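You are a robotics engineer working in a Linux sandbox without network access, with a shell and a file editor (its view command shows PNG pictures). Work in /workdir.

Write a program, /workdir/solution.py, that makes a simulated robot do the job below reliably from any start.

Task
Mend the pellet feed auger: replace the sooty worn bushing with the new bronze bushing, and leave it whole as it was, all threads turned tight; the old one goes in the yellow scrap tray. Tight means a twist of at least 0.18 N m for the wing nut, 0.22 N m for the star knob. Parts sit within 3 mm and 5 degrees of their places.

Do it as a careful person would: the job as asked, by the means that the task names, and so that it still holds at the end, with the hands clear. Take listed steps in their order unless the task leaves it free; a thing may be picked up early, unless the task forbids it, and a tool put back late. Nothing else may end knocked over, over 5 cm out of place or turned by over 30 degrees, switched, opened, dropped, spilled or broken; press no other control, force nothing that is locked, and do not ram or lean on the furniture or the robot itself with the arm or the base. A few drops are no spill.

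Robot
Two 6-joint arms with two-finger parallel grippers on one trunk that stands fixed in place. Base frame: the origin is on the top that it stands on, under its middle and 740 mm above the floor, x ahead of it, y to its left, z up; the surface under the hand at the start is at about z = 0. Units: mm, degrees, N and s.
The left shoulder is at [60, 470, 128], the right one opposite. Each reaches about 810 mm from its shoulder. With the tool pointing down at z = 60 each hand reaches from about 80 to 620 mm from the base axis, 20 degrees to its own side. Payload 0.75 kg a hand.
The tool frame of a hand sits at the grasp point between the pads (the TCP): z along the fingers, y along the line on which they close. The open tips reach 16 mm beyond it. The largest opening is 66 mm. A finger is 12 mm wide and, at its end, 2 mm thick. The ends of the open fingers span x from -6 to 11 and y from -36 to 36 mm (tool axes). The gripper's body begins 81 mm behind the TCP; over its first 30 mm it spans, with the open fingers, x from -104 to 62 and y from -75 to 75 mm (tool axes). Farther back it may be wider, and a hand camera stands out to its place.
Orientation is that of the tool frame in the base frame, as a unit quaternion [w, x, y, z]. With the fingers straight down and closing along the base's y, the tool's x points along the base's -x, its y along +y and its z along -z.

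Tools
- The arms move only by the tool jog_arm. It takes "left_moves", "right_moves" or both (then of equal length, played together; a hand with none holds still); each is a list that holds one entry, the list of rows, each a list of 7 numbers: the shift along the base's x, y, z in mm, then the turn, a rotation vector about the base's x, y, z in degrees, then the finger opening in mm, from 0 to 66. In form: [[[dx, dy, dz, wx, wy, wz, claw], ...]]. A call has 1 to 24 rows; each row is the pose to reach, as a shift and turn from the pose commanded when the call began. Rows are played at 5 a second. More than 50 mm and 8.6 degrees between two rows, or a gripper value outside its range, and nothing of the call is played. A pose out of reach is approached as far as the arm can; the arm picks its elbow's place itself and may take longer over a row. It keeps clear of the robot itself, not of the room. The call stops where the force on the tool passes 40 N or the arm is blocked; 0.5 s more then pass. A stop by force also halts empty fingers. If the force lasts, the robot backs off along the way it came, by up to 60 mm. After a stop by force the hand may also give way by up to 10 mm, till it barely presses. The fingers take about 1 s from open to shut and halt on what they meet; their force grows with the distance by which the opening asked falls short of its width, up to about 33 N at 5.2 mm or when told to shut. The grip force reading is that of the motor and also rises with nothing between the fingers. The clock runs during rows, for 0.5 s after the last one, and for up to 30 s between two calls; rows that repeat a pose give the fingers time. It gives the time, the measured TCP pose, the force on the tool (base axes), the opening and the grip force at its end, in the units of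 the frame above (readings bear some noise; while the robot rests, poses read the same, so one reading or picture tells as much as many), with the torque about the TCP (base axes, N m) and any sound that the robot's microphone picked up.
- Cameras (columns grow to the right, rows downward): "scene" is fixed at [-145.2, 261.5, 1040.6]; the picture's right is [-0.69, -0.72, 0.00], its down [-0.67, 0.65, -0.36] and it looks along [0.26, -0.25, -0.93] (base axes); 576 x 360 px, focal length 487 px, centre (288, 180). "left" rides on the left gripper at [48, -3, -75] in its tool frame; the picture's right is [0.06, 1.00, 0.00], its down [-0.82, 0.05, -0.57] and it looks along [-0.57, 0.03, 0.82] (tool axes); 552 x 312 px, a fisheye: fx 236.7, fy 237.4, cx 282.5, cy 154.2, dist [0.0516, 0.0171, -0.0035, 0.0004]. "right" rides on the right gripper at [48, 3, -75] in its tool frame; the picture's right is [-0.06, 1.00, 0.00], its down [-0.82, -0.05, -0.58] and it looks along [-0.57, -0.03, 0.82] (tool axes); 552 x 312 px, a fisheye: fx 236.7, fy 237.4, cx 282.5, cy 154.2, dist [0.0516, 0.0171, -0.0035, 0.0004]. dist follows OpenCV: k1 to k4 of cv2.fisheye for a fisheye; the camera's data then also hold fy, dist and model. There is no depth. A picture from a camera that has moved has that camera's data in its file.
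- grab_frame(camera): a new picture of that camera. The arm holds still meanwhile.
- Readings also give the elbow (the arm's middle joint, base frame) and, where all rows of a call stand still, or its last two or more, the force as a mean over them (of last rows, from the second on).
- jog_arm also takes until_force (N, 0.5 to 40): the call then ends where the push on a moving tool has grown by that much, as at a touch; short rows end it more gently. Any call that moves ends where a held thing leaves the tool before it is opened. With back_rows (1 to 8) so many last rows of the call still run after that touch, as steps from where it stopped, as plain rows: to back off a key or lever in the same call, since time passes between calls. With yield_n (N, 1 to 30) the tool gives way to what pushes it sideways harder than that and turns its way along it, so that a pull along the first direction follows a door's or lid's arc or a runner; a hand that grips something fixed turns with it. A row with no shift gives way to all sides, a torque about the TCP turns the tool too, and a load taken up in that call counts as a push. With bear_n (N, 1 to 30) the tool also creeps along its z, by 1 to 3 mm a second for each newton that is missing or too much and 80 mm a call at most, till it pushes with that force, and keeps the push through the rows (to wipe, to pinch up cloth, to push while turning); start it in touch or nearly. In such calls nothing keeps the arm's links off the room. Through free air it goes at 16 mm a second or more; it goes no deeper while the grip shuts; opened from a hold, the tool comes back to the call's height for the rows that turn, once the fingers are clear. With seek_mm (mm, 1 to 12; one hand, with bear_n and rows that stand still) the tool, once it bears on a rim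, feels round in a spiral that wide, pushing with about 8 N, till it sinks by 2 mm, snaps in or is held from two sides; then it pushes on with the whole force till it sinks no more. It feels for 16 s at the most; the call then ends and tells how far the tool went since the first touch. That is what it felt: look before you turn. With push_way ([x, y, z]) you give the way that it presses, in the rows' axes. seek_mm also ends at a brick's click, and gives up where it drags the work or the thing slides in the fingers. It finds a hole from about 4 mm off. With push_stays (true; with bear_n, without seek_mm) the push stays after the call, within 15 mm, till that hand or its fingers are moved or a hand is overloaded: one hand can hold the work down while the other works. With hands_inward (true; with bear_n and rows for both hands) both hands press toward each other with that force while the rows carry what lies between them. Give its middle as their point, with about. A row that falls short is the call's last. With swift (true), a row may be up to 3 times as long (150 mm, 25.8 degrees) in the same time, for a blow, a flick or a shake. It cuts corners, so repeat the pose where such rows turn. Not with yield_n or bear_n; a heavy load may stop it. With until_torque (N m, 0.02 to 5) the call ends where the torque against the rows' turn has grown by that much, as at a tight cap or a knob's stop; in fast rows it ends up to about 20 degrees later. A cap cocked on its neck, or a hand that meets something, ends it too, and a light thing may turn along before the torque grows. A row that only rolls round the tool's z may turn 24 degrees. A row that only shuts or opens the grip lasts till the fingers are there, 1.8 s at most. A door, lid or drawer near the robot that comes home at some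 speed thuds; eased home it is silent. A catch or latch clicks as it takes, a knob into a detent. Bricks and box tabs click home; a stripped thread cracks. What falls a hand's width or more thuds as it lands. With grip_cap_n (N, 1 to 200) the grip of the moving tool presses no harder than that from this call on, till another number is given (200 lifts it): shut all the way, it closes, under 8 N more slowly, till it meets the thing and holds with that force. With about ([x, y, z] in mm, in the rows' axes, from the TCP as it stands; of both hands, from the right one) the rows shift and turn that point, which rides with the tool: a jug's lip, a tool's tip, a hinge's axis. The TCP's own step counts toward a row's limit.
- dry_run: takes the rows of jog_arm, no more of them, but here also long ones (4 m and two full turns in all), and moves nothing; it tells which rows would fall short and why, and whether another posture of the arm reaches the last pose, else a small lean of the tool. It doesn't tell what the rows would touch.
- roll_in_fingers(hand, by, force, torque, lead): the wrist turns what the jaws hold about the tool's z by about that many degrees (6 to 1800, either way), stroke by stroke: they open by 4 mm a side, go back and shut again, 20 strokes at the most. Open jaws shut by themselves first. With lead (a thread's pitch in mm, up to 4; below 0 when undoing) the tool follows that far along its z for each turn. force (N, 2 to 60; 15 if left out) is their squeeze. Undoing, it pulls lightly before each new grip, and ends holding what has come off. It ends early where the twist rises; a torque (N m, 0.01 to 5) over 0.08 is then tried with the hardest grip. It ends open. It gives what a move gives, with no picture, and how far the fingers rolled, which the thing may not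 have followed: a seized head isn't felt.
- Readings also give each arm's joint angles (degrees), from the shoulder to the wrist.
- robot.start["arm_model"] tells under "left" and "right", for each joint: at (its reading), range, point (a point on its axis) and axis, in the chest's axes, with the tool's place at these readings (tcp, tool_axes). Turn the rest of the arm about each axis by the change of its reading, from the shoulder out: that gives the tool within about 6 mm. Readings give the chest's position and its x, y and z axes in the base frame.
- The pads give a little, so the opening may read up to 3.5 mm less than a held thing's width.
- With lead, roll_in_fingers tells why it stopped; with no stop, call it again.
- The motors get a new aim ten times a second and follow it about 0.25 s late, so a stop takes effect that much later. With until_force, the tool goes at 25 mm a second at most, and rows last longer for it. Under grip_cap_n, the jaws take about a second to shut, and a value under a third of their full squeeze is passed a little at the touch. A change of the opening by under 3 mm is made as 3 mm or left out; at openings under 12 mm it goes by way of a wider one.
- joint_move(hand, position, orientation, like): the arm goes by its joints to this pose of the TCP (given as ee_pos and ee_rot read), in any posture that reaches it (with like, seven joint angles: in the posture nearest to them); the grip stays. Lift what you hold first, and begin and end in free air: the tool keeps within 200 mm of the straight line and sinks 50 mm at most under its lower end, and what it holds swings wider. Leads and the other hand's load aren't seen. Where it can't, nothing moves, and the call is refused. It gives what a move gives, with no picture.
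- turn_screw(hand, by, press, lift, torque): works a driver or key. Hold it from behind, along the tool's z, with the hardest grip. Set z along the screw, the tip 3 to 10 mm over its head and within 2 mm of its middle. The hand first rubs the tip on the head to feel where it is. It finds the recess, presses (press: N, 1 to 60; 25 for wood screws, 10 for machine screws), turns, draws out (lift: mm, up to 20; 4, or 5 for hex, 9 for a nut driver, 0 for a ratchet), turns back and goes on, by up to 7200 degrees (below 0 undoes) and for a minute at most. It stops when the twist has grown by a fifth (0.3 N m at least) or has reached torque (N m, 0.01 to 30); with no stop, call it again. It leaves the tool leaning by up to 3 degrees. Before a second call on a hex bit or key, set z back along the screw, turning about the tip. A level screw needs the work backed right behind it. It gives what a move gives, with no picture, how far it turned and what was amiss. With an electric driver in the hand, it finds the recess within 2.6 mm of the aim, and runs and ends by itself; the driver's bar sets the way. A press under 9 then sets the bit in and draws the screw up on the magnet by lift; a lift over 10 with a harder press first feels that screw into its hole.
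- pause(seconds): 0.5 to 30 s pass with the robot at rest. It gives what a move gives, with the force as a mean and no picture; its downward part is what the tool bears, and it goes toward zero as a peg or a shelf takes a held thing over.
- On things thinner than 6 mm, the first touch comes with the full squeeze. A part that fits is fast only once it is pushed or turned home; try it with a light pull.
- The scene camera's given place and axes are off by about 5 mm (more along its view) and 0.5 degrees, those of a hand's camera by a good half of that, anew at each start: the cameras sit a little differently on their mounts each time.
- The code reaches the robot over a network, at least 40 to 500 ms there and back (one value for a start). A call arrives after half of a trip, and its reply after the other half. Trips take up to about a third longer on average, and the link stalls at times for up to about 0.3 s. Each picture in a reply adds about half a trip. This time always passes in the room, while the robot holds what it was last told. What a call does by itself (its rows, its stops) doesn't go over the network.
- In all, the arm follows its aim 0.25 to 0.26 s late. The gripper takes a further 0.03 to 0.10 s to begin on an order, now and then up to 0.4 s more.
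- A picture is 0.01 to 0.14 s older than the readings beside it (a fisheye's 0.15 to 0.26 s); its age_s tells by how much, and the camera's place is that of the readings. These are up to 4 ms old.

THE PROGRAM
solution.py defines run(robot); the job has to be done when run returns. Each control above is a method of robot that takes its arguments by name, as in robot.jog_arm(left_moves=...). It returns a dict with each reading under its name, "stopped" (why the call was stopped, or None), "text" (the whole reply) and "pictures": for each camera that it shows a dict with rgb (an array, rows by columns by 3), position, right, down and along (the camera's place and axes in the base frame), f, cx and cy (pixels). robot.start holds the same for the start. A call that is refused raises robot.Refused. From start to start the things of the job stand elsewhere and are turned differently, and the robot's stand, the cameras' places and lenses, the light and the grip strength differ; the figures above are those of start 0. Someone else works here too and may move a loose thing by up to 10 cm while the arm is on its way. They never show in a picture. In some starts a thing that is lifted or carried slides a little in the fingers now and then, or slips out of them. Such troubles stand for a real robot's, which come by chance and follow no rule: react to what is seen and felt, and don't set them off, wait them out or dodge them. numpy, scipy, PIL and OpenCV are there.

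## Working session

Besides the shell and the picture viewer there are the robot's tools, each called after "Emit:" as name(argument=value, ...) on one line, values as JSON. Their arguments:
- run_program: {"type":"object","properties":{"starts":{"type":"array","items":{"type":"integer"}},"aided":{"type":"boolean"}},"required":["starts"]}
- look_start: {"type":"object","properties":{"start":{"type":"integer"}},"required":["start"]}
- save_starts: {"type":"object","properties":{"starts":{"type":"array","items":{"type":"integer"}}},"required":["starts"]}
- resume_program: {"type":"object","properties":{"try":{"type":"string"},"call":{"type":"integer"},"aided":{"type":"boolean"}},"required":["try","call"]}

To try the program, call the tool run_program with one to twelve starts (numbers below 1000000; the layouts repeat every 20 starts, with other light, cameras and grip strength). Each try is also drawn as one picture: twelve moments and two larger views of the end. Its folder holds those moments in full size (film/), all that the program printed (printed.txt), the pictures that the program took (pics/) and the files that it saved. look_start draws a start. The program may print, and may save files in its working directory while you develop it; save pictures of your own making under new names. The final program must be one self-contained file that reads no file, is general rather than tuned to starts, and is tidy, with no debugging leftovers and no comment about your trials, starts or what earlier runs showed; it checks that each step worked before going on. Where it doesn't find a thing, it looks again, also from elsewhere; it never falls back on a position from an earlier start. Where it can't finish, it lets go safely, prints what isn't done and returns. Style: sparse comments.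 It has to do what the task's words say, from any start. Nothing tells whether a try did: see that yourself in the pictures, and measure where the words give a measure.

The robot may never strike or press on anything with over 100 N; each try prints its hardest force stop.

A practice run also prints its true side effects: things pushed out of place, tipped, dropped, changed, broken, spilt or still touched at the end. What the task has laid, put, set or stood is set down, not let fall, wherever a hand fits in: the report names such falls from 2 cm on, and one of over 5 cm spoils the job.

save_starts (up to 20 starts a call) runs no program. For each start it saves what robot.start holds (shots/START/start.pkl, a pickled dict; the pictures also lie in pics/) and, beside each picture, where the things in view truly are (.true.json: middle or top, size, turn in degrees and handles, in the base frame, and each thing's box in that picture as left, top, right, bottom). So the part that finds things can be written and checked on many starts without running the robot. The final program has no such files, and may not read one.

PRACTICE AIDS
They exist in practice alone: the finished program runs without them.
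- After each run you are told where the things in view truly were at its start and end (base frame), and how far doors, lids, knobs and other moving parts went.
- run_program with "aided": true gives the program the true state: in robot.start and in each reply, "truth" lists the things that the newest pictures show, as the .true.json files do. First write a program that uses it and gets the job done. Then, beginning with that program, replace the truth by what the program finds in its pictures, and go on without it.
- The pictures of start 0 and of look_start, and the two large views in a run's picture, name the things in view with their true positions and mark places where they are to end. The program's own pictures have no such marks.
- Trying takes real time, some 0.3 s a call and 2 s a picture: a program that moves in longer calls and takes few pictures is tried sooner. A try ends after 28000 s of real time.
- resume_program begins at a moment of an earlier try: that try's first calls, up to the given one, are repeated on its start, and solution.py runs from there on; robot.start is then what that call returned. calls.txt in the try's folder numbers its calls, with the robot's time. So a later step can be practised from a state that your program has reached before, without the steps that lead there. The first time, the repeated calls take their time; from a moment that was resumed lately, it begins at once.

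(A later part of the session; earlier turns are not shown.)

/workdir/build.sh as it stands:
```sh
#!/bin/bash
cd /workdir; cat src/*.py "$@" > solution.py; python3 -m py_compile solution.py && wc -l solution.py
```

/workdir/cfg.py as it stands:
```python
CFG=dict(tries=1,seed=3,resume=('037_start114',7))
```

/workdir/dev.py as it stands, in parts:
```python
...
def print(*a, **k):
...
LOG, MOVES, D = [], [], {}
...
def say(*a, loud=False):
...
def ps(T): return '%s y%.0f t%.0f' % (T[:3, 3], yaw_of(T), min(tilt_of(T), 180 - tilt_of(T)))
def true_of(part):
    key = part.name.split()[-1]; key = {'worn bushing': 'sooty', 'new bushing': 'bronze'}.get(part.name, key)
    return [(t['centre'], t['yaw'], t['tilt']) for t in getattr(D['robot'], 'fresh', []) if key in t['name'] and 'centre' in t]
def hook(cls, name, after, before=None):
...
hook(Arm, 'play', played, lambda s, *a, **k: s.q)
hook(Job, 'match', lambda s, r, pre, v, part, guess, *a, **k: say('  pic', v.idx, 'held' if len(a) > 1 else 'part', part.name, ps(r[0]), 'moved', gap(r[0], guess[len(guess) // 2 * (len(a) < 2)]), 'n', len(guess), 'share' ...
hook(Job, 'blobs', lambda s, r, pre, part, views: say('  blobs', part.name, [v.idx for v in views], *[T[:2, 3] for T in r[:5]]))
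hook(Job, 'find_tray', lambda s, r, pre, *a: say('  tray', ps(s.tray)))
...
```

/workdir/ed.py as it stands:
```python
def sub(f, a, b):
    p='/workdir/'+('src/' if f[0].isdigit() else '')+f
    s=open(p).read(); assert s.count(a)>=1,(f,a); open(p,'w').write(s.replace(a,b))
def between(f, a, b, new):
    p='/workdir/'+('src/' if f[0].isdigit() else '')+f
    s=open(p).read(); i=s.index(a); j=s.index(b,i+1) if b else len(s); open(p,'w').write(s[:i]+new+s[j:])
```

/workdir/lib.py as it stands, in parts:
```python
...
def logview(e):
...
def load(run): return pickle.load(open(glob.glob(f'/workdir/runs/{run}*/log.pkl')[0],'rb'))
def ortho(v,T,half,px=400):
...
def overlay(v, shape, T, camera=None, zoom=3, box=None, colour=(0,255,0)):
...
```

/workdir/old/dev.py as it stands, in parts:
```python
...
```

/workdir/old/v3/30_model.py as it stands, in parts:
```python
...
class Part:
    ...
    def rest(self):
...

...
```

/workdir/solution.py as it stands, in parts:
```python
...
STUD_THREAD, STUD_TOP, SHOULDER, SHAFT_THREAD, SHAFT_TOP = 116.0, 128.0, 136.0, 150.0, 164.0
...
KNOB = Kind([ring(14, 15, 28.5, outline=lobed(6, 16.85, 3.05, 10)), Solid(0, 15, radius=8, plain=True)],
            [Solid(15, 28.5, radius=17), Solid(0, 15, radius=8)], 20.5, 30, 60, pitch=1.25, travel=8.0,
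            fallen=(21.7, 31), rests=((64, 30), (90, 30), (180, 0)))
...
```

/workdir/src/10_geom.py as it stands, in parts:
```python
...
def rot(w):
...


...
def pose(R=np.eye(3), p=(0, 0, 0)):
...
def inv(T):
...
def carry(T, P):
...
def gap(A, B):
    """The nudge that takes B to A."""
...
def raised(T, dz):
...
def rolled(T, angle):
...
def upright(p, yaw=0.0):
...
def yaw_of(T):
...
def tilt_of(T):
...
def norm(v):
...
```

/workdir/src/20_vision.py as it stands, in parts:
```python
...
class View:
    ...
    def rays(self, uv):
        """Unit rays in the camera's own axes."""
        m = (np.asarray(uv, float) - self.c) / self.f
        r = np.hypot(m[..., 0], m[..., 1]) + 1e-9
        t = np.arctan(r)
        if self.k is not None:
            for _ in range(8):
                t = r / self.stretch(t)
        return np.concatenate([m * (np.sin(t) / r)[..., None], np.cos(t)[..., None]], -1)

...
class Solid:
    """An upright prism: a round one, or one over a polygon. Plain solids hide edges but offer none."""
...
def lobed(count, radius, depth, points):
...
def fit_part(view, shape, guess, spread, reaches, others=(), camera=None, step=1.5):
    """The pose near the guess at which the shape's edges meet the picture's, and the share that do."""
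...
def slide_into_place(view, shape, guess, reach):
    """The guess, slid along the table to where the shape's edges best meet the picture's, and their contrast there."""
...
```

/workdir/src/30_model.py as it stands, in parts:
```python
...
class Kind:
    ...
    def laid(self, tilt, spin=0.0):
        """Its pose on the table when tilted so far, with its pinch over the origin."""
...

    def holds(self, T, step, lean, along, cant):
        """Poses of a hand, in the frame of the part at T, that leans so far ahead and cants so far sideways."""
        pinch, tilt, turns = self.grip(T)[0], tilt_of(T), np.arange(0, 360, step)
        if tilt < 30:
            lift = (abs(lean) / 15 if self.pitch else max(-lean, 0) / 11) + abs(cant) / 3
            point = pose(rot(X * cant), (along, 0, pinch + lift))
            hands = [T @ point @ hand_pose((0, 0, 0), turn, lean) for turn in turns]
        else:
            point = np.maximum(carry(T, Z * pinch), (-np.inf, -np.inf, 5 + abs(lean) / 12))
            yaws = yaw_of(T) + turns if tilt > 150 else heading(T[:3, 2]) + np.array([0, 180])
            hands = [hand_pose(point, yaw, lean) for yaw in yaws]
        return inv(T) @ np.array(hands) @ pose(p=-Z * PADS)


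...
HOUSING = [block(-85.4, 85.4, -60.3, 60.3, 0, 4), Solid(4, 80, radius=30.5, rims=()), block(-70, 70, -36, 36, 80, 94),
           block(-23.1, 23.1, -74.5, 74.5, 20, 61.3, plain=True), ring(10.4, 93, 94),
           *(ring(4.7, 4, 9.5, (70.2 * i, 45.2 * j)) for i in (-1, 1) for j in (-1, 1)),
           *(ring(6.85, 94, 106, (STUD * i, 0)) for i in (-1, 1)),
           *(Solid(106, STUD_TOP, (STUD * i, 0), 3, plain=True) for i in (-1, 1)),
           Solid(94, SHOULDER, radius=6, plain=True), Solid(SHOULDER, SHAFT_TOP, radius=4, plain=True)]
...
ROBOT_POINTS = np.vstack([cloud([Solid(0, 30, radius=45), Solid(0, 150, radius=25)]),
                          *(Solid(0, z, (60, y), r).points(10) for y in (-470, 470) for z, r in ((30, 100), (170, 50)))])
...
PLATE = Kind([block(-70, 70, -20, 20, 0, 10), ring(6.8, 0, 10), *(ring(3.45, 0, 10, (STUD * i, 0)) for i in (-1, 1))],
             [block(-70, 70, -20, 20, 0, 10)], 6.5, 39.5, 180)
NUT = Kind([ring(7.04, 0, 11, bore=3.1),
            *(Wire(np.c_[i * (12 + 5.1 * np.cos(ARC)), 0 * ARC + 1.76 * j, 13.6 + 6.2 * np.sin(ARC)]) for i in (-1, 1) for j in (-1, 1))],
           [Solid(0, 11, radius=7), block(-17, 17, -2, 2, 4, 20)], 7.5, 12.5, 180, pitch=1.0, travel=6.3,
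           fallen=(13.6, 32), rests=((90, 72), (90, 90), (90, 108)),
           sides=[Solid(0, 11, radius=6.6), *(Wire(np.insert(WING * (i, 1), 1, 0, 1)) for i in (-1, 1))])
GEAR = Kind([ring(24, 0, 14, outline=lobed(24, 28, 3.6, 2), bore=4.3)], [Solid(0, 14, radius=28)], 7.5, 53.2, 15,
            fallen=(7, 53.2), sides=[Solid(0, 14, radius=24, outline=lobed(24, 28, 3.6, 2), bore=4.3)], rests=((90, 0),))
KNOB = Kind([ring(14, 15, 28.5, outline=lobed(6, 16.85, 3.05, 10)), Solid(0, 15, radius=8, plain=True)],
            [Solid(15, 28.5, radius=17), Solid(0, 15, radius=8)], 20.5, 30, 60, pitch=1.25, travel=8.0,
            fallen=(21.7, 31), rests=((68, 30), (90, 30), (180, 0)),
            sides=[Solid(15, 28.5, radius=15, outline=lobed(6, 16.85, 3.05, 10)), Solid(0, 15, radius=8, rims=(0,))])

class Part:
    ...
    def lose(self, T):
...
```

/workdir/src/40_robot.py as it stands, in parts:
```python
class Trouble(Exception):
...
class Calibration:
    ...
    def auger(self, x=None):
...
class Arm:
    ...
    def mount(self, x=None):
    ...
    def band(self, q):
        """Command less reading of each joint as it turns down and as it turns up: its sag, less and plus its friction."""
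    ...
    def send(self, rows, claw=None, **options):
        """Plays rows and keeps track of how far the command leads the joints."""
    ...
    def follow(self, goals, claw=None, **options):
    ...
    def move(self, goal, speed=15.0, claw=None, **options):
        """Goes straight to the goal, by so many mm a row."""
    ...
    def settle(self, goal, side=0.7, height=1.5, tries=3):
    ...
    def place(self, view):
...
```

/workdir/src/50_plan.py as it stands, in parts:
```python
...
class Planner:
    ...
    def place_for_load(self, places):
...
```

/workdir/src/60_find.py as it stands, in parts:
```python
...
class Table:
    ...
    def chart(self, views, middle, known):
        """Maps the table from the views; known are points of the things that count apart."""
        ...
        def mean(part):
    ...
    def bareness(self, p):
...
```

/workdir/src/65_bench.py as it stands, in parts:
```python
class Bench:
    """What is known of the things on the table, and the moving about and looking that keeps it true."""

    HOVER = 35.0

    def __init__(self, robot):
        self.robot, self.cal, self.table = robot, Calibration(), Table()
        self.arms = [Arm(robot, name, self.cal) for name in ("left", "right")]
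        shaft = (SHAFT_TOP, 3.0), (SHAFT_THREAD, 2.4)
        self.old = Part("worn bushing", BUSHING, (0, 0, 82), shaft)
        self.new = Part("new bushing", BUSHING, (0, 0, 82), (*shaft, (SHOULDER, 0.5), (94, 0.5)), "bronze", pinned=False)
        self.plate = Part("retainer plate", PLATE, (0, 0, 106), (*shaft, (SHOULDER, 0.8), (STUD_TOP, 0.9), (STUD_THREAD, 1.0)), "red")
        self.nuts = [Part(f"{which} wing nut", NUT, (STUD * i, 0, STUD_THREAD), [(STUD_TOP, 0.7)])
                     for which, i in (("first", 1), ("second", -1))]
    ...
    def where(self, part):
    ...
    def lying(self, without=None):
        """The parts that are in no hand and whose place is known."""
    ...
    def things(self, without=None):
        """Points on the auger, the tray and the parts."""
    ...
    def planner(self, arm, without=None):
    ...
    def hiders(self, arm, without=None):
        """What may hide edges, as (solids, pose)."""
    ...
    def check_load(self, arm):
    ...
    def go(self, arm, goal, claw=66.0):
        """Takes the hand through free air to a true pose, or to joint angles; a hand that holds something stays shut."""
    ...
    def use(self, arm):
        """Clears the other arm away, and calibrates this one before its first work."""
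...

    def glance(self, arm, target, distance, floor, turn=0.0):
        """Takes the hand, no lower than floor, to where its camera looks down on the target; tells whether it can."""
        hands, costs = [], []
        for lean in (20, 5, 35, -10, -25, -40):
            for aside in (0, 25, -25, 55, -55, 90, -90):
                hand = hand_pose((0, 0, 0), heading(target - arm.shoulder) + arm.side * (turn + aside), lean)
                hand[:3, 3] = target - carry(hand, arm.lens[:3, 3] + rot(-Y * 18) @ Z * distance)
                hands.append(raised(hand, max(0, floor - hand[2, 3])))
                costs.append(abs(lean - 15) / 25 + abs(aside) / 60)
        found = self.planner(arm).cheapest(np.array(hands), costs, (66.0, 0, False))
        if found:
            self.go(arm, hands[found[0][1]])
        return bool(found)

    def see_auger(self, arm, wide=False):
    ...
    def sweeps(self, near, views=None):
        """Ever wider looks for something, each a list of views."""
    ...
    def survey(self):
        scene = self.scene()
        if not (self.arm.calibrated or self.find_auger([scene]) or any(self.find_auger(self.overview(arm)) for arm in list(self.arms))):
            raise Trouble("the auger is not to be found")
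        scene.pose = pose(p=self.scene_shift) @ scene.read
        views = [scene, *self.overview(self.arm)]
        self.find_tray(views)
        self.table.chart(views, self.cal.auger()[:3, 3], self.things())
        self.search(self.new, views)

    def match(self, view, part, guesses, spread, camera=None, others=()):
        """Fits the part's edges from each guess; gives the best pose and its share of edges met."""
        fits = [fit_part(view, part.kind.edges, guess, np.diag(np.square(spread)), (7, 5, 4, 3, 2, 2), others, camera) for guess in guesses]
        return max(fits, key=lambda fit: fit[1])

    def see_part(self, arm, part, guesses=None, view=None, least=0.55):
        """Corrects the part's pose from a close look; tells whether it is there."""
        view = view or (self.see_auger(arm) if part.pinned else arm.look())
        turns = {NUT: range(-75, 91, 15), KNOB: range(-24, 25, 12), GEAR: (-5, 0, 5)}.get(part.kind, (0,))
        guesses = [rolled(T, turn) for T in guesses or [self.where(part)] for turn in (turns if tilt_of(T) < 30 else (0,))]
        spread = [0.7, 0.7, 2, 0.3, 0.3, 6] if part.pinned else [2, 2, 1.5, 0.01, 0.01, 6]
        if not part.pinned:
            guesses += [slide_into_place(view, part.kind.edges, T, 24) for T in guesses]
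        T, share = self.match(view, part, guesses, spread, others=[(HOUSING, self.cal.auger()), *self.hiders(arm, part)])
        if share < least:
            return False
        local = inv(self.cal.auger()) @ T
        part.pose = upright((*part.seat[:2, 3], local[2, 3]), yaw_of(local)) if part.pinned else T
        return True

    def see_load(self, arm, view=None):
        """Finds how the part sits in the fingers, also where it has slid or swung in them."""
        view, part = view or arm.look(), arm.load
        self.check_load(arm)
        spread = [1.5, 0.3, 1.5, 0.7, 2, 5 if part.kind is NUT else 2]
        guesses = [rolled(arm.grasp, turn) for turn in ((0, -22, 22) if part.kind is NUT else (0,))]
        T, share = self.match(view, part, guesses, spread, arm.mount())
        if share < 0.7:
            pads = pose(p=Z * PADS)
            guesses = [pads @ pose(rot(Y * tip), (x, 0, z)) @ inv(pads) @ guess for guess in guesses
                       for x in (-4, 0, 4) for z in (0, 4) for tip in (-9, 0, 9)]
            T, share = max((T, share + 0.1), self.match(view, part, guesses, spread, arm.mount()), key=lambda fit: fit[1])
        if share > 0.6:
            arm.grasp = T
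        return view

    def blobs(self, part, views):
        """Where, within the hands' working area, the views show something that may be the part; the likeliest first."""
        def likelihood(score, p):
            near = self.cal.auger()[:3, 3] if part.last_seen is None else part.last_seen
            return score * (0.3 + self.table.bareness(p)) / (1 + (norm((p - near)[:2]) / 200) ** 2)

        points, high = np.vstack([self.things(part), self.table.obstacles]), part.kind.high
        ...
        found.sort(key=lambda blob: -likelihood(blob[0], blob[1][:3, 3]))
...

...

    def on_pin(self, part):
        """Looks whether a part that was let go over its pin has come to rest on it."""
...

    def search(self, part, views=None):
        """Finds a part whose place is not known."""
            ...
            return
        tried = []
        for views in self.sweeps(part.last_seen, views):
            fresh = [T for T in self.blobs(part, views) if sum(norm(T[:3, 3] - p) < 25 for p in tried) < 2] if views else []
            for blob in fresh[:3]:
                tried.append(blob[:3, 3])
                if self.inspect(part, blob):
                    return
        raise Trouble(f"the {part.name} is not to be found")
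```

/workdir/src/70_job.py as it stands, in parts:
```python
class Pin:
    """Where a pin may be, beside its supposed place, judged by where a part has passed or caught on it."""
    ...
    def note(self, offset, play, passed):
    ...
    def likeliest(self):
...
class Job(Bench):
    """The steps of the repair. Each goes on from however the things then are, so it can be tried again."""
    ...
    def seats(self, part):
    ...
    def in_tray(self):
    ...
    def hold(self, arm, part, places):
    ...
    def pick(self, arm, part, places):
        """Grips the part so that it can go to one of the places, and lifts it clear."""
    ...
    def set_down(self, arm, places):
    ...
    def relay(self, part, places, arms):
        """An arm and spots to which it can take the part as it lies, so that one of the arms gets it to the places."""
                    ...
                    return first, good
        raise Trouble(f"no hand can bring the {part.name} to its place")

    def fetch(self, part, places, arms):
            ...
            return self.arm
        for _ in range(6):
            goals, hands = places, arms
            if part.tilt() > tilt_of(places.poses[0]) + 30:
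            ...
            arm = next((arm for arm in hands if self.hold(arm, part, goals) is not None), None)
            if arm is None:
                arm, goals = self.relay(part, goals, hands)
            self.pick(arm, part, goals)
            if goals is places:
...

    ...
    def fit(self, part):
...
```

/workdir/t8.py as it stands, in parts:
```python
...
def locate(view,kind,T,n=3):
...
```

View /tmp/m.png

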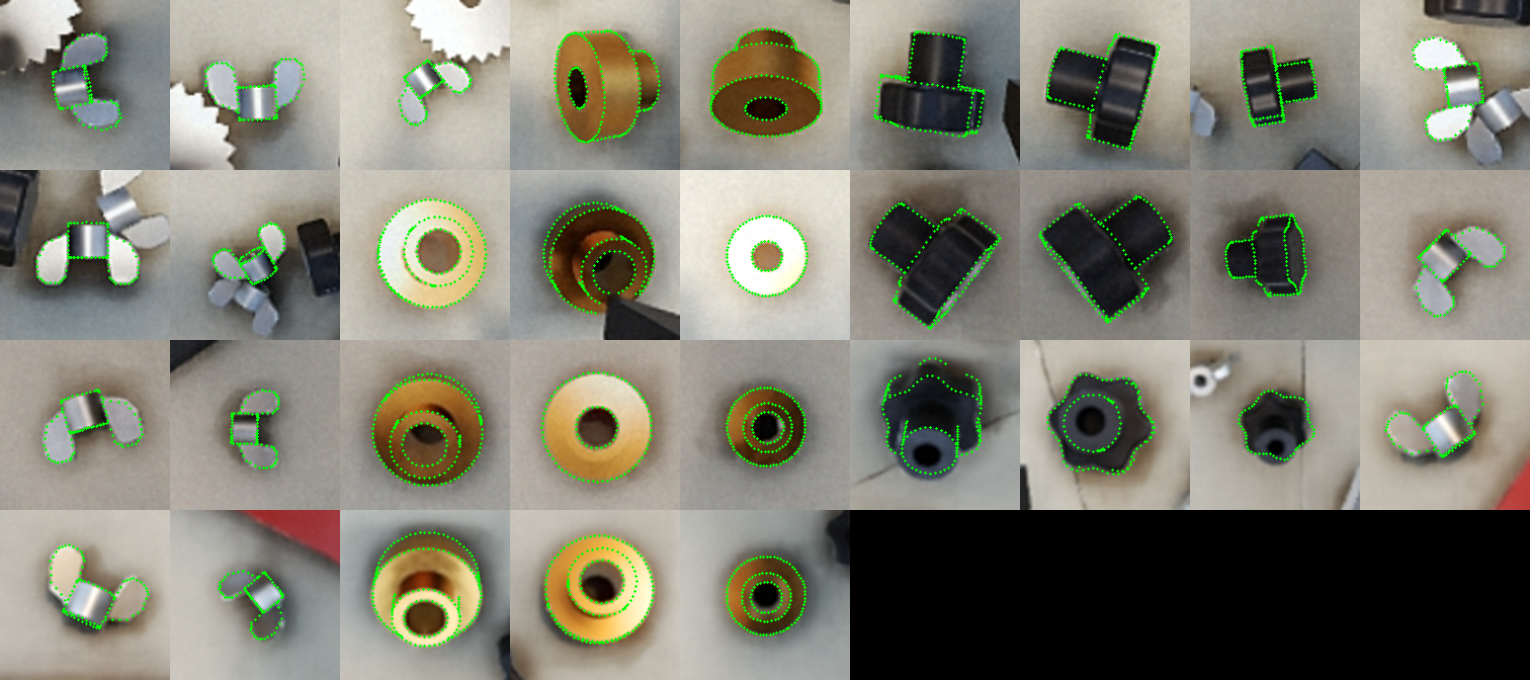

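```bash
cd /workdir && cat > a.py <<'E'
from t8 import *
data=[]
for run,ii,t in (('041',(6,7,8),90),('042',(3,4,5),68),('043',(3,4,5),180)):
    for i in ii:
        e=load(run)[i];v=logview(e);b=[o for o in locate(v,KNOB,upright(e['at']*(1,1,0))) if o[3]==t][0];data.append((v,b[4],t))
def model(r,dep,z0,z1,rb,bore,zb): return [Solid(z0,z1,radius=r-1.5,outline=lobed(6,r,dep,10)),Solid(zb,z0,radius=rb,rims=(0,),bore=bore)]
def ev(p):
    out=[]
    for v,T,t in data:
        F,s=fit_part(v,model(*p),T,np.diag(np.square([2,2,1.5,.01,.01,6])),(4,3,2,2));out.append((s,F))
    return out
p=np.array([16.85,3.05,15,28.5,8,4,0.]);best=np.mean([s for s,_ in ev(p)])
for st in (.6,.6,.3):
    for k in range(7):
        for d in (st,-st):
            while True:
                q=p.copy();q[k]+=d;s=np.mean([s for s,_ in ev(q)])
                if s>best+.002: p,best=q,s
                else: break
    o=ev(p);data=[(v,F,t) for (v,_,t),(s,F) in zip(data,o)];print(p,best,np.array([s for s,_ in o]))
ims=[cv2.resize(overlay(v,model(*p),T,zoom=4,box=38),(280,280)) for v,T,t in data]
for run,i in (('041',34),):
    e=load(run)[i];v=logview(e);ims.append(cv2.resize(ortho(v,upright(e['at']),40),(280,280)))
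cv2.imwrite('/tmp/m.png',np.vstack([np.hstack(ims[:5]),np.hstack(ims[5:])]))
E
python3 a.py
```

```text
[16.25  3.65 16.2  28.5   8.6   4.    0.  ] 0.8418803186852052 [0.89 0.97 0.94 0.89 0.76 0.78 0.72 0.86 0.77]
[16.25  3.65 16.2  28.5   8.6   4.    0.  ] 0.8589185114689426 [0.91 0.97 0.94 0.89 0.76 0.78 0.73 0.93 0.82]
[16.55  3.65 16.2  28.5   8.6   4.   -0.3 ] 0.8643338891173119 [0.96 0.96 0.93 0.85 0.78 0.77 0.75 0.94 0.84]
```

View /tmp/m.png

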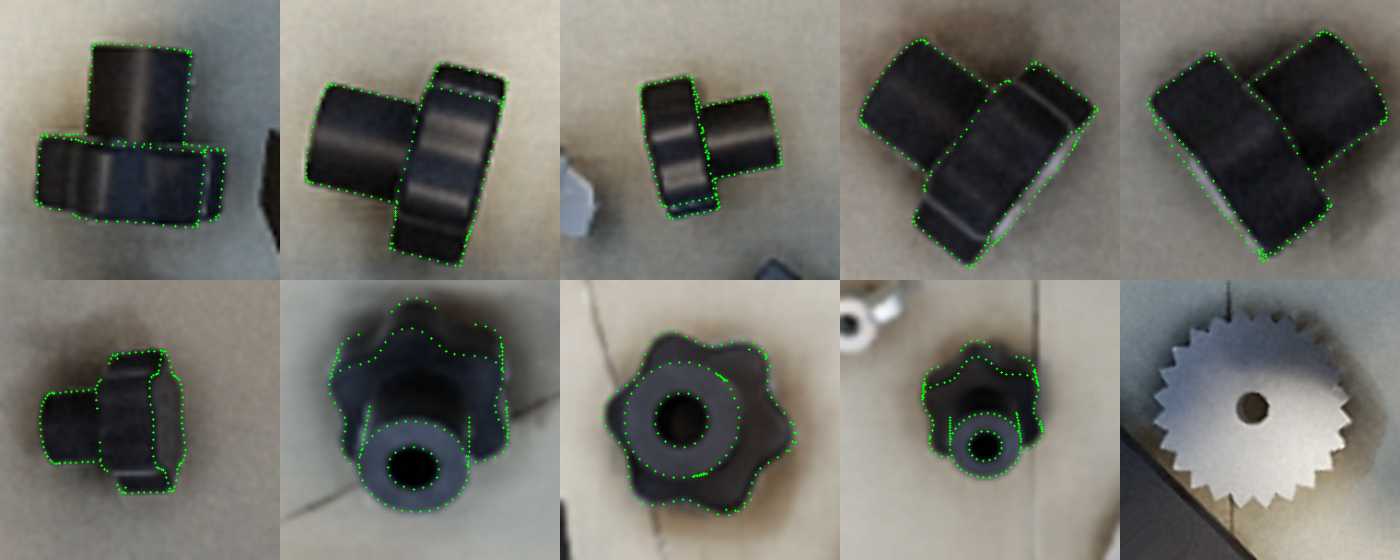

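```bash
cd /workdir && cat > a.py <<'E'
from ed import *
sub('30_model.py',"sides=[Solid(15, 28.5, radius=15, outline=lobed(6, 16.85, 3.05, 10)), Solid(0, 15, radius=8, rims=(0,))])",
 "sides=[Solid(16.2, 28.5, radius=15, outline=lobed(6, 16.5, 3.6, 10)), Solid(0, 16.2, radius=8.6, bore=4, rims=(0,))])")
sub('30_model.py',"[Solid(15, 28.5, radius=17), Solid(0, 15, radius=8)]","[Solid(16, 28.5, radius=16.5), Solid(0, 16, radius=8.5)]")
sub('30_model.py','''    def holds(self''','''    def middle(self, T):
        return carry(T, Z * self.high[2] / 2)

    def holds(self''')
sub('65_bench.py','def glance(self, arm, target, distance, floor, turn=0.0):','def glance(self, arm, target, distance, floor, turn=0.0, slant=15.0):')
sub('65_bench.py','abs(lean - 15) / 25','abs(lean - slant) / 25')
sub('65_bench.py','''        self.table.chart(views, self.cal.auger()[:3, 3], self.things())
        self.search(self.new, views)
''','''        self.table.chart(views, self.cal.auger()[:3, 3], self.things())
        self.search(self.new, views)
        self.table.chart(views, self.cal.auger()[:3, 3], self.things())
''')
between('65_bench.py','    def match(','    def see_load','''    def match(self, view, shape, guesses, spread, camera=None, others=()):
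        """Fits the edges from each guess; gives the best pose and its share of edges met."""
        fits = [fit_part(view, shape, guess, np.diag(np.square(spread)), (7, 5, 4, 3, 2, 2), others, camera) for guess in guesses]
        return max(fits, key=lambda fit: fit[1])

    def see_part(self, arm, part, guesses=None):
        """Corrects the part's pose from a close look; tells whether it is there."""
        view, shape = self.see_auger(arm) if part.pinned else arm.look(), part.kind.shape(part.tilt())
        turns = {NUT: range(-75, 91, 15), KNOB: range(-24, 25, 12), GEAR: (-5, 0, 5)}.get(part.kind, (0,))
        guesses = [rolled(T, turn) for T in guesses or [self.where(part)] for turn in (turns if part.tilt() < 30 else (0,))]
        if not part.pinned:
            guesses += [slide_into_place(view, shape, T, 24)[0] for T in guesses]
        T, share = self.match(view, shape, guesses, [0.7, 0.7, 2, 0.3, 0.3, 6] if part.pinned else self.ON_TABLE,
                              others=[(HOUSING, self.cal.auger()), *self.hiders(arm, part)])
        if share < 0.55:
            return False
        local = inv(self.cal.auger()) @ T
        part.pose = upright((*part.seat[:2, 3], local[2, 3]), yaw_of(local)) if part.pinned else T
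        return True

''')
sub('65_bench.py','    HOVER = 35.0\n','    HOVER = 35.0\n    ON_TABLE = 2, 2, 1.5, 0.01, 0.01, 6  # how far a fit may move a loose part\n')
sub('65_bench.py','''        spread = [1.5, 0.3, 1.5, 0.7, 2, 5 if part.kind is NUT else 2]
''','''        shape, spread = part.kind.shape(part.tilt()), [1.5, 0.3, 1.5, 0.7, 2, 5 if part.kind is NUT else 2]
''')
sub('65_bench.py','self.match(view, part, guesses, spread, arm.mount())','self.match(view, shape, guesses, spread, arm.mount())')
sub('65_bench.py','((0, -22, 22) if part.kind is NUT else (0,))','((0, -22, 22) if shape is NUT.edges else (0,))')
between('65_bench.py','    def blobs(self, part','    def on_pin','''    def blobs(self, part, views, obstacles):
        """Where, within the hands' working area, the views show something that may be the part; the likeliest first."""
        def likelihood(score, p):
            near = self.cal.auger()[:3, 3] if part.last_seen is None else part.last_seen
            return score * (0.3 + self.table.bareness(p)) / (1 + (norm((p - near)[:2]) / 200) ** 2)

        points, high = np.vstack([self.things(part), obstacles]), part.kind.high
        found = self.table.blobs(views, points, part.colour, high[:2] if part.kind is PLATE else high[[0, 0]])
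        found.sort(key=lambda blob: -likelihood(blob[0], blob[1][:3, 3]))
        return [T for _, T in found if 10 < T[0, 3] < 520 and abs(T[1, 3]) < 580 and self.vacant(part)(T[:3, 3])]

    def vacant(self, part):
        """A function that tells whether the other things leave a place on the table to the part."""
        points = np.vstack([self.things(part), ROBOT_POINTS])
        points = points[(points[:, 2] > 5) & (points[:, 2] < 45), :2]
        return lambda p: np.linalg.norm(points - p[:2], axis=1).min() > 11

    def sightings(self, arm, part, view, T):
        """For each tilt at which the part may rest, the pose near T that meets the view best, with its share."""
        kind, vacant, found = part.kind, self.vacant(part), {}
        for tilt, rests in itertools.groupby(kind.rests, key=lambda rest: rest[0]):
            yaws = range(0, 360, 15) if tilt % 180 else range(0, kind.period, 5 if kind is GEAR else 15)
            slid = [slide_into_place(view, kind.shape(tilt), rolled(T, yaw) @ kind.laid(*rest), 56) for rest in rests for yaw in yaws]
            guesses = [guess for guess, _ in sorted(slid, key=lambda place: -place[1]) if vacant(kind.middle(guess))]
            if guesses:
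                found[tilt] = self.match(view, kind.shape(tilt), guesses[:4], self.ON_TABLE,
                                         others=[(HOUSING, self.cal.auger()), *self.hiders(arm, part)])
        return found

    def inspect(self, part, blob):
        """Looks closely at something on the table, from above and aslant; tells whether both looks show the part."""
        def look(T, *way):
            if any(self.glance(arm, T[:3, 3] + Z * 10, distance, 80, *way) for distance in (150, 210)):
                return self.sightings(arm, part, arm.look(), T)

        for arm in sorted(self.arms, key=lambda arm: norm(blob[:3, 3] - arm.shoulder) > 560):
            if arm.load or norm(blob[:3, 3] - arm.shoulder) > 760:
                continue
            self.use(arm)
            first, middle = look(blob), part.kind.middle
            if first is None:
                continue
            T, share = max(first.values(), key=lambda fit: fit[1], default=(None, 0))
            second = share > 0.6 and look(upright(middle(T) * (1, 1, 0), yaw_of(T)), 70, -10) or {}
            both = [((first[tilt][1] + share) / 2, T) for tilt, (T, share) in second.items()
                    if tilt in first and norm(middle(T) - middle(first[tilt][0])) < 10]
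            share, T = max(both, key=lambda fit: fit[0], default=(0, None))
            part.pose = T if share > 0.66 else None
            return share > 0.66
        return False

''')
between('65_bench.py','        tried = []\n',None,'''        tried = []
        for views in filter(None, self.sweeps(part.last_seen, views)):
            # Close to an obstacle the part may have been charted as a piece of it.
            for obstacles, count in ((self.table.obstacles, 3), (ROBOT_POINTS, 2 * (len(views) > 1))):
                fresh = [T for T in self.blobs(part, views, obstacles) if sum(norm(T[:3, 3] - p) < 25 for p in tried) < 1 + (count > 2)]
                for blob in fresh[:count]:
                    tried.append(blob[:3, 3])
                    if self.inspect(part, blob):
                        return
        raise Trouble(f"the {part.name} is not to be found")


''')
sub('70_job.py','''            if arm is None:
                arm, goals = self.relay(part, goals, hands)
''','''            if arm is None and self.make_room(part):
                continue
            if arm is None:
                arm, goals = self.relay(part, goals, hands)
''')
sub('70_job.py','''        raise Trouble(f"no hand can bring the {part.name} to its place")
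''','''        if not part.pinned:
            part.lose(part.pose)
        raise Trouble(f"no hand can bring the {part.name} to its place")

    def make_room(self, part):
        """Takes away a loose part that lies close by this one; tells whether there was any."""
        mine = carry(self.where(part), part.kind.points)
        for other in self.lying(part):
            if not other.pinned and np.linalg.norm(mine - other.pose[:3, 3], axis=1).min() < 30 + other.kind.high[0]:
                spots = self.in_tray() if other is self.old else self.spots(other, other.tilt())
                for arm in self.arms:
                    if self.hold(arm, other, spots) is not None:
                        self.pick(arm, other, spots)
                        self.set_down(arm, spots)
                        return True
        return False
''')
sub('70_job.py','        for _ in range(6):\n            goals, hands','        for _ in range(8):\n            goals, hands')
sub('dev.py',"""hook(Job, 'match', lambda s, r, pre, v, part, guess, *a, **k: say('  pic', v.idx, 'held' if len(a) > 1 else 'part', part.name, ps(r[0]),""","""def owner(s, shape): return [p for p in s.parts if shape in (p.kind.edges, p.kind.sides)][0]
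hook(Job, 'match', lambda s, r, pre, v, shape, guess, *a, **k: say('  pic', v.idx, 'held' if len(a) > 1 else 'part', owner(s, shape).name.split()[-1], ps(r[0]), 'T%.0f' % tilt_of(r[0]),""")
sub('dev.py',"'share', float(r[1]), true_of(part)))","'share', float(r[1]), true_of(owner(s, shape))))")
sub('dev.py',"key = {'worn bushing': 'sooty', 'new bushing': 'bronze'}.get(part.name, key)","")
sub('dev.py',"lambda s, r, pre, part, views: say('  blobs'","lambda s, r, pre, part, views, o: say('  blobs'")
E
python3 a.py; tail -5 src/65_bench.py; head -3 src/70_job.py; grep -n "def true_of" -A3 dev.py
```

```text
                    if self.inspect(part, blob):
                        return
        raise Trouble(f"the {part.name} is not to be found")


class Pin:
    """Where a pin may be, beside its supposed place, judged by where a part has passed or caught on it."""

29:def true_of(part):
30-    key = part.name.split()[-1]; 
31-    return [(t['centre'], t['yaw'], t['tilt']) for t in getattr(D['robot'], 'fresh', []) if key in t['name'] and 'centre' in t]
32-def hook(cls, name, after, before=None):
```

```bash
cd /workdir && cat > a.py <<'E'
from ed import *
sub('70_job.py','''            if not other.pinned and np.linalg.norm(mine - other.pose[:3, 3], axis=1).min() < 30 + other.kind.high[0]:
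                spots = self.in_tray() if other is self.old else self.spots(other, other.tilt())
''','''            close = np.linalg.norm(mine - other.pose[:3, 3], axis=1).min() < 30 + other.kind.high[0]
            if close and not other.pinned and other is not self.old:
                spots = self.spots(other, other.tilt())
''')
E
python3 a.py; cat > probe.py <<'E'
def insert(self, arm, part):
    seat = self.planner(arm).place_for_load(self.seats(part)); yaw = yaw_of(inv(self.cal.auger()) @ seat); rng = np.random.default_rng(0)
    def hand(z, offset=(0, 0)): return self.cal.auger() @ upright((*(part.seat[:2, 3] + offset), z), yaw) @ inv(arm.grasp)
    def foot(): return (inv(self.cal.auger()) @ arm.tool @ arm.grasp)[:3, 3] - (*part.seat[:2, 3], 0)
    self.go(arm, hand(part.top + 12)); self.see_load(arm, self.see_auger(arm))
    arm.move(hand(168), 5); arm.settle(hand(168)); arm.move(hand(142), 3)
    for k in range(CFG['n']):
        off = rot(Z * rng.uniform(0, 360))[:2, 0] * 1.8; gate = 136
        arm.move(hand(gate + 4, off), 5); arm.settle(hand(gate + 4, off), .5, 2, 1); arm.move(hand(gate - 5.5, off), 2.5)
        f0, t0, g0, txt = foot(), D['robot'].clock, arm.grasp, ''
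        if f0[2] > gate - 2.8:
            if CFG['how'] == 'seek':
                arm.move(hand(gate - 1, f0[:2]), 5, eager=0)
                r = arm.send([np.zeros(6)], bear_n=4, seek_mm=4, push_way=[0, 0, -1]); txt = [x for x in r['text'].split('\n') if 'mm' in x][:1]
                arm.lag = arm.band(arm.q).mean(0)
            else:
                for radius in (1.6, 2.6, 3.6):
                    arm.follow([hand(gate - 5, f0[:2] + rot(Z * a)[:2, 0] * (radius - 1 + a / 360)) for a in range(36, 361, 36)]); txt += '.'
                    if foot()[2] < gate - 2.8: break
        f1, dt = foot(), D['robot'].clock - t0
        arm.move(hand(gate + 6, f1[:2] * .5), 5); self.see_load(arm)
        say('try', f0, f1, '%.0fs' % dt, gap(arm.grasp, g0)[[0, 2, 4]], str(txt)[:110], loud=True)
    raise Trouble('end')
Job.insert = insert
E
echo "CFG=dict(tries=1,n=8,how='spiral',resume=('037_start114',7))" > cfg.py; ./build.sh dev.py probe.py
```

```text
2044 solution.py
```

Emit:
resume_program(try="037_start114", call=329, aided=true)

```text
start 114: the program ran to its end; ended at 681 s after 76 calls; force stops 0; side effects: auger bushing is still touched; picture: runs/044_start114/film.png
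truly, at the start (base frame, mm): new bronze bushing middle [129.0, 98.0, 12.0], turned -89.0 degrees; retainer plate middle [235.0, 60.0, 111.0], turned -90.0 degrees; drive gear middle [235.0, 60.0, 143.0], turned -90.0 degrees; wing nut middle [235.0, 115.0, 126.0], turned -90.0 degrees; wing nut middle [235.0, 5.0, 126.0], turned -90.0 degrees; star knob middle [235.0, 60.0, 164.0], turned -90.0 degrees; yellow scrap tray inside top [166.0, -105.0, 4.0], turned -121.0 degrees; leaflet middle [434.0, 33.0, 133.0], turned -106.0 degrees
truly, at the end (base frame, mm): new bronze bushing middle [235.0, 61.0, 158.0], turned -92.0 degrees; retainer plate middle [320.0, 409.0, 5.0], turned -28.0 degrees; drive gear middle [163.0, 250.0, 7.0], turned -88.0 degrees; wing nut middle [322.0, 310.0, 10.0], turned 32.0 degrees; wing nut middle [243.0, 327.0, 10.0], turned -58.0 degrees; sooty worn bushing middle [185.0, -100.0, 16.0], turned -135.0 degrees; yellow scrap tray inside top [166.0, -105.0, 4.0], turned -121.0 degrees; leaflet middle [434.0, 33.0, 133.0], turned -106.0 degrees; yellow scrap tray middle [166.0, -105.0, 13.0], turned -121.0 degrees
357 615s try [ -3.   -2.8 135.2] [ -3.    0.  130.4] 6s [ 0.6 -0.5  2.5] ..
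363 622s try [ -2.    0.4 132. ] [ -2.    0.4 132. ] 0s [-0.6  0.5 -2.2] 
370 632s try [ -0.7   0.1 133.6] [  0.3   0.2 129.9] 3s [-1.9  1.4 -6.8] .
377 642s try [ -0.1  -0.4 135. ] [  0.9   0.3 130.8] 3s [-2.2  1.  -7.2] .
384 653s try [ -2.2  -2.7 135.2] [ -1.6  -0.  130.6] 6s [0.1 0.2 1.1] ..
390 660s try [ -0.7  -0.2 130.3] [ -0.7  -0.2 130.3] 0s [-1.4  0.4 -4.6] 
396 667s try [ -1.   -0.6 128.3] [ -1.   -0.6 128.3] 0s [-0.1  0.2 -0.2] 
404 680s try [ -2.2  -3.  135. ] [ -1.5  -0.1 131.5] 6s [-0.1  0.  -0.4] ..
404 680s MISHAP 7 end
404 680s FAILED 7 fit the new bushing Trouble('gave up')
real 69 s, cpu 3 s
```

```bash
cd /workdir && echo "CFG=dict(tries=1,n=8,how='seek',resume=('037_start114',7))" > cfg.py
```

```text
(no output)
```

Emit:
resume_program(try="037_start114", call=329, aided=true)

```text
start 114: the program ran to its end; ended at 693 s after 71 calls; force stops 0; side effects: auger bushing is still touched; picture: runs/045_start114/film.png
truly, at the start (base frame, mm): new bronze bushing middle [129.0, 98.0, 12.0], turned -89.0 degrees; retainer plate middle [235.0, 60.0, 111.0], turned -90.0 degrees; drive gear middle [235.0, 60.0, 143.0], turned -90.0 degrees; wing nut middle [235.0, 115.0, 126.0], turned -90.0 degrees; wing nut middle [235.0, 5.0, 126.0], turned -90.0 degrees; star knob middle [235.0, 60.0, 164.0], turned -90.0 degrees; yellow scrap tray inside top [166.0, -105.0, 4.0], turned -121.0 degrees; leaflet middle [434.0, 33.0, 133.0], turned -106.0 degrees
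truly, at the end (base frame, mm): new bronze bushing middle [236.0, 60.0, 153.0], turned -108.0 degrees; retainer plate middle [320.0, 409.0, 5.0], turned -28.0 degrees; drive gear middle [163.0, 250.0, 7.0], turned -88.0 degrees; wing nut middle [322.0, 310.0, 10.0], turned 32.0 degrees; wing nut middle [243.0, 327.0, 10.0], turned -58.0 degrees; star knob middle [263.0, 249.0, 15.0], turned 92.0 degrees; sooty worn bushing middle [185.0, -100.0, 16.0], turned -135.0 degrees; yellow scrap tray inside top [166.0, -105.0, 4.0], turned -121.0 degrees; leaflet middle [434.0, 33.0, 133.0], turned -106.0 degrees; yellow scrap tray middle [166.0, -105.0, 13.0], turned -121.0 degrees
351 604s try [ -1.8   0.  130.5] [ -1.8   0.  130.5] 0s [-0.   0.2  0. ] 
357 611s try [ -2.    0.8 132.7] [ -2.    0.8 132.7] 0s [-0.8  0.6 -2.7] 
365 634s try [ -0.4   0.2 135. ] [-2.1  0.2 89.1] 14s [-1.9  1.  -6.7] []
371 640s try [  1.2   0.1 128.6] [  1.2   0.1 128.6] 0s [-2.7  1.2 -7.4] 
377 647s try [  0.5   0.1 122.4] [  0.5   0.1 122.4] 0s [-2.4  0.6 -7.1] 
385 664s try [  1.5  -0.1 135.1] [ 4.2  1.2 81.4] 9s [-4.8  0.7 -4.4] ['stopped in row 1 (left hand): it sank and bears again, or is held from two sides; the commanded pose is now 
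391 672s try [ -0.3   0.3 123. ] [ -0.3   0.3 123. ] 0s [-0.5  0.1 -1.2] 
399 692s try [ -2.2  -3.2 134.3] [  0.4  -0.3 121.4] 12s [-2.6 -1.4 -6.9] ['stopped in row 1 (left hand): it sank and bears again, or is held from two sides; the commanded pose is now 
399 692s MISHAP 7 end
399 692s FAILED 7 fit the new bushing Trouble('gave up')
real 74 s, cpu 4 s
```

```bash
cd /workdir && cat > a.py <<'E'
from ed import *
between('70_job.py',"        self.go(arm, hand(part.top + 12))","        offset = pin.likeliest()\n        arm.move(hand(bottom",'''        def caught(gate):
            return foot()[2] > gate - 2.8

        def stir(gate, twist):
            middle = foot()[:2]
            for lap in np.arange(36, 1081, 36).reshape(3, -1):
                if caught(gate):
                    arm.follow([hand(gate - 5, middle + rot(Z * a)[:2, 0] * (0.6 + a / 360), twist) for a in lap])

        def has_slid():
            before = arm.grasp
            self.see_load(arm)
            return norm(gap(arm.grasp, before)[:3]) > 1.2

        self.go(arm, hand(part.top + 12))
        self.see_load(arm, self.see_auger(arm))
        pin, twist, drift = Pin(), 0.0, np.zeros(2)
        for gate, play in part.gates:
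            for n in range(12):
                offset = pin.likeliest()
                if n and kind is PLATE and gate <= STUD_TOP:
                    twist = (0, 1.2, -1.2, 0, 2.4, -2.4)[n % 6]
                if n or gate == part.top or play < 1:
                    arm.move(hand(gate + 4, offset, twist), 5)
                    arm.settle(hand(gate + 4, offset, twist), 0.5, 2.0, tries=1 + (gate == part.top))
                    self.check_load(arm)
                arm.move(hand(gate - 5.5, offset - drift, twist), 2.5)
                if caught(gate) and gate < part.top:
                    stir(gate, twist)
                    pin = Pin() if has_slid() else pin
                elif caught(gate):
                    drift = np.clip(drift + 0.7 * (foot()[:2] - offset), -2.5, 2.5)
                pin.note(foot()[:2], play, not caught(gate))
                if not caught(gate):
                    break
                arm.move(raised(arm.tool, 5), 5)
                pin = Pin() if n % 2 and has_slid() else pin
            else:
                raise Trouble(f"the {part.name} does not go on")
''')
E
python3 a.py;  echo "CFG=dict(tries=3,resume=('037_start101',12))" > cfg.py; ./build.sh dev.py
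```

```text
2033 solution.py
```

Emit:
resume_program(try="037_start101", call=574, aided=true)

```text
start 101: the program ran to its end; ended at 1084 s after 71 calls; force stops 0; side effects: none; picture: runs/046_start101/film.png
truly, at the start (base frame, mm): new bronze bushing middle [286.0, -25.0, 12.0], turned 1.0 degrees; retainer plate middle [115.0, -110.0, 111.0], turned 90.0 degrees; drive gear middle [115.0, -110.0, 143.0], turned 90.0 degrees; wing nut middle [115.0, -165.0, 126.0], turned 90.0 degrees; wing nut middle [115.0, -55.0, 126.0], turned 90.0 degrees; star knob middle [115.0, -110.0, 164.0], turned 90.0 degrees; yellow scrap tray inside top [120.0, 180.0, 4.0], turned 90.0 degrees
truly, at the end (base frame, mm): new bronze bushing middle [115.0, -110.0, 94.0], turned -80.0 degrees; retainer plate middle [115.0, -111.0, 111.0], turned -89.0 degrees; drive gear middle [115.0, -110.0, 143.0], turned 90.0 degrees; wing nut middle [115.0, -165.0, 126.0], turned 91.0 degrees; wing nut middle [115.0, -55.0, 126.0], turned 128.0 degrees; star knob middle [115.0, -110.0, 164.0], turned -141.0 degrees; sooty worn bushing middle [120.0, 179.0, 16.0], turned 23.0 degrees; yellow scrap tray inside top [120.0, 180.0, 4.0], turned 90.0 degrees
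644 1083s DONE
real 72 s, cpu 4 s
```

```bash
cd /workdir && sed 's/  */ /g; s/\[ /[/g' runs/046_start101/trace.txt | cut -c1-150 | awk '/gate/{p=1} p' | head -16
```

```text
596 979s gate passed [0.5 0.8] 0.70 next [0.3 0.3]
597 980s mv [109.8 -108. 189.3] y136 t20 err [-0.6 0.2 1.6 -0. 0.1 0.2] op 29.20 F [0.7 1.6 12.1] tw -0.02
598 983s mv [111.8 -110.1 184.4] y-43 t19 err [-0.3 0.2 -1.6 -0.2 -0.6 1.9] op 29.20 F [-0.7 0.9 -2.5] tw 0.21
599 986s mv [112.8 -110.2 188.8] y135 t20 err [1.4 -0.8 -1.2 -0.4 0. -0.5] op 45.60 F [1.8 2.7 4.4] tw 0.05
600 987s mv [110.7 -110. 189.2] y136 t20 err [-0.7 -0.6 -0.8 -0.2 0.1 0.3] op 45.60 F [-0.3 1.2 -5.3] tw 0.05
601 988s shut star knob 29.20
602 992s mv [109.7 -108.3 186.5] y-43 t20 err [-1.7 1.1 0.1 0.5 -0.5 2.1] op 29.60 F [-1.2 0.6 -0.2] tw 0.21
603 994s mv [112.6 -108.7 190.1] y135 t20 err [1.2 0.6 0.7 -0.1 0. -0.2] op 45.60 F [0.1 1.3 3.8] tw 0.01
604 995s shut star knob 29.20
605 999s mv [110.6 -108.9 185.5] y-43 t20 err [-0.8 0.5 -0.2 0.2 -0.6 1.9] op 29.60 F [-0.4 -1.1 -1.7] tw 0.18
606 1001s mv [112.7 -108.7 188.1] y135 t20 err [1.3 0.7 -0.7 0.1 -0.1 -0.2] op 45.60 F [0.9 0.9 4.7] tw 0.05
607 1002s shut star knob 29.20
608 1005s mv [111.1 -109.6 187.3] y-43 t20 err [-0.2 -0.2 -0.8 0.3 -0.7 2. ] op 29.20 F [-1. -3.6 -4.9] tw 0.20
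609 1008s mv [110.8 -108.7 188.1] y135 t20 err [-0.6 0.7 -0.1 0.1 0.1 -0.2] op 45.60 F [-0.3 -0.7 2.6] tw 0.06
610 1009s shut star knob 29.20
611 1012s mv [111.1 -109.4 186.8] y-43 t20 err [-0.2 0. -0.7 0.2 -0.6 1.7] op 29.20 F [-0.4 -2.7 -4.9] tw 0.22
```

```bash
cd /workdir && cat cfg.py && cat build.sh && wc -l src/*.py dev.py && ls
```

```text
CFG=dict(tries=3,resume=('037_start101',12))
#!/bin/bash
cd /workdir; cat src/*.py "$@" > solution.py; python3 -m py_compile solution.py && wc -l solution.py
   142 src/10_geom.py
   277 src/20_vision.py
   108 src/30_model.py
   299 src/40_robot.py
   194 src/50_plan.py
   142 src/60_find.py
   309 src/65_bench.py
   435 src/70_job.py
    11 src/80_run.py
   116 dev.py
  2033 total
__pycache__
a.py
build.sh
cfg.py
collect.py
dev.py
ed.py
exp_body.py
fric.py
fric2.py
kin.py
lib.py
mont.py
old
pics
plansim.py
probe.py
runs
shapefit.py
shots
show.py
slides.py
solution.py
src
start0
stub.py
t1.py
t2.py
t3.py
t4.py
t5.py
t6.py
t7.py
t8.py
t_a.py
t_blob.py
t_find.py
t_map.py
t_plain.py
tr.sh
tw.sh
vis.py
```

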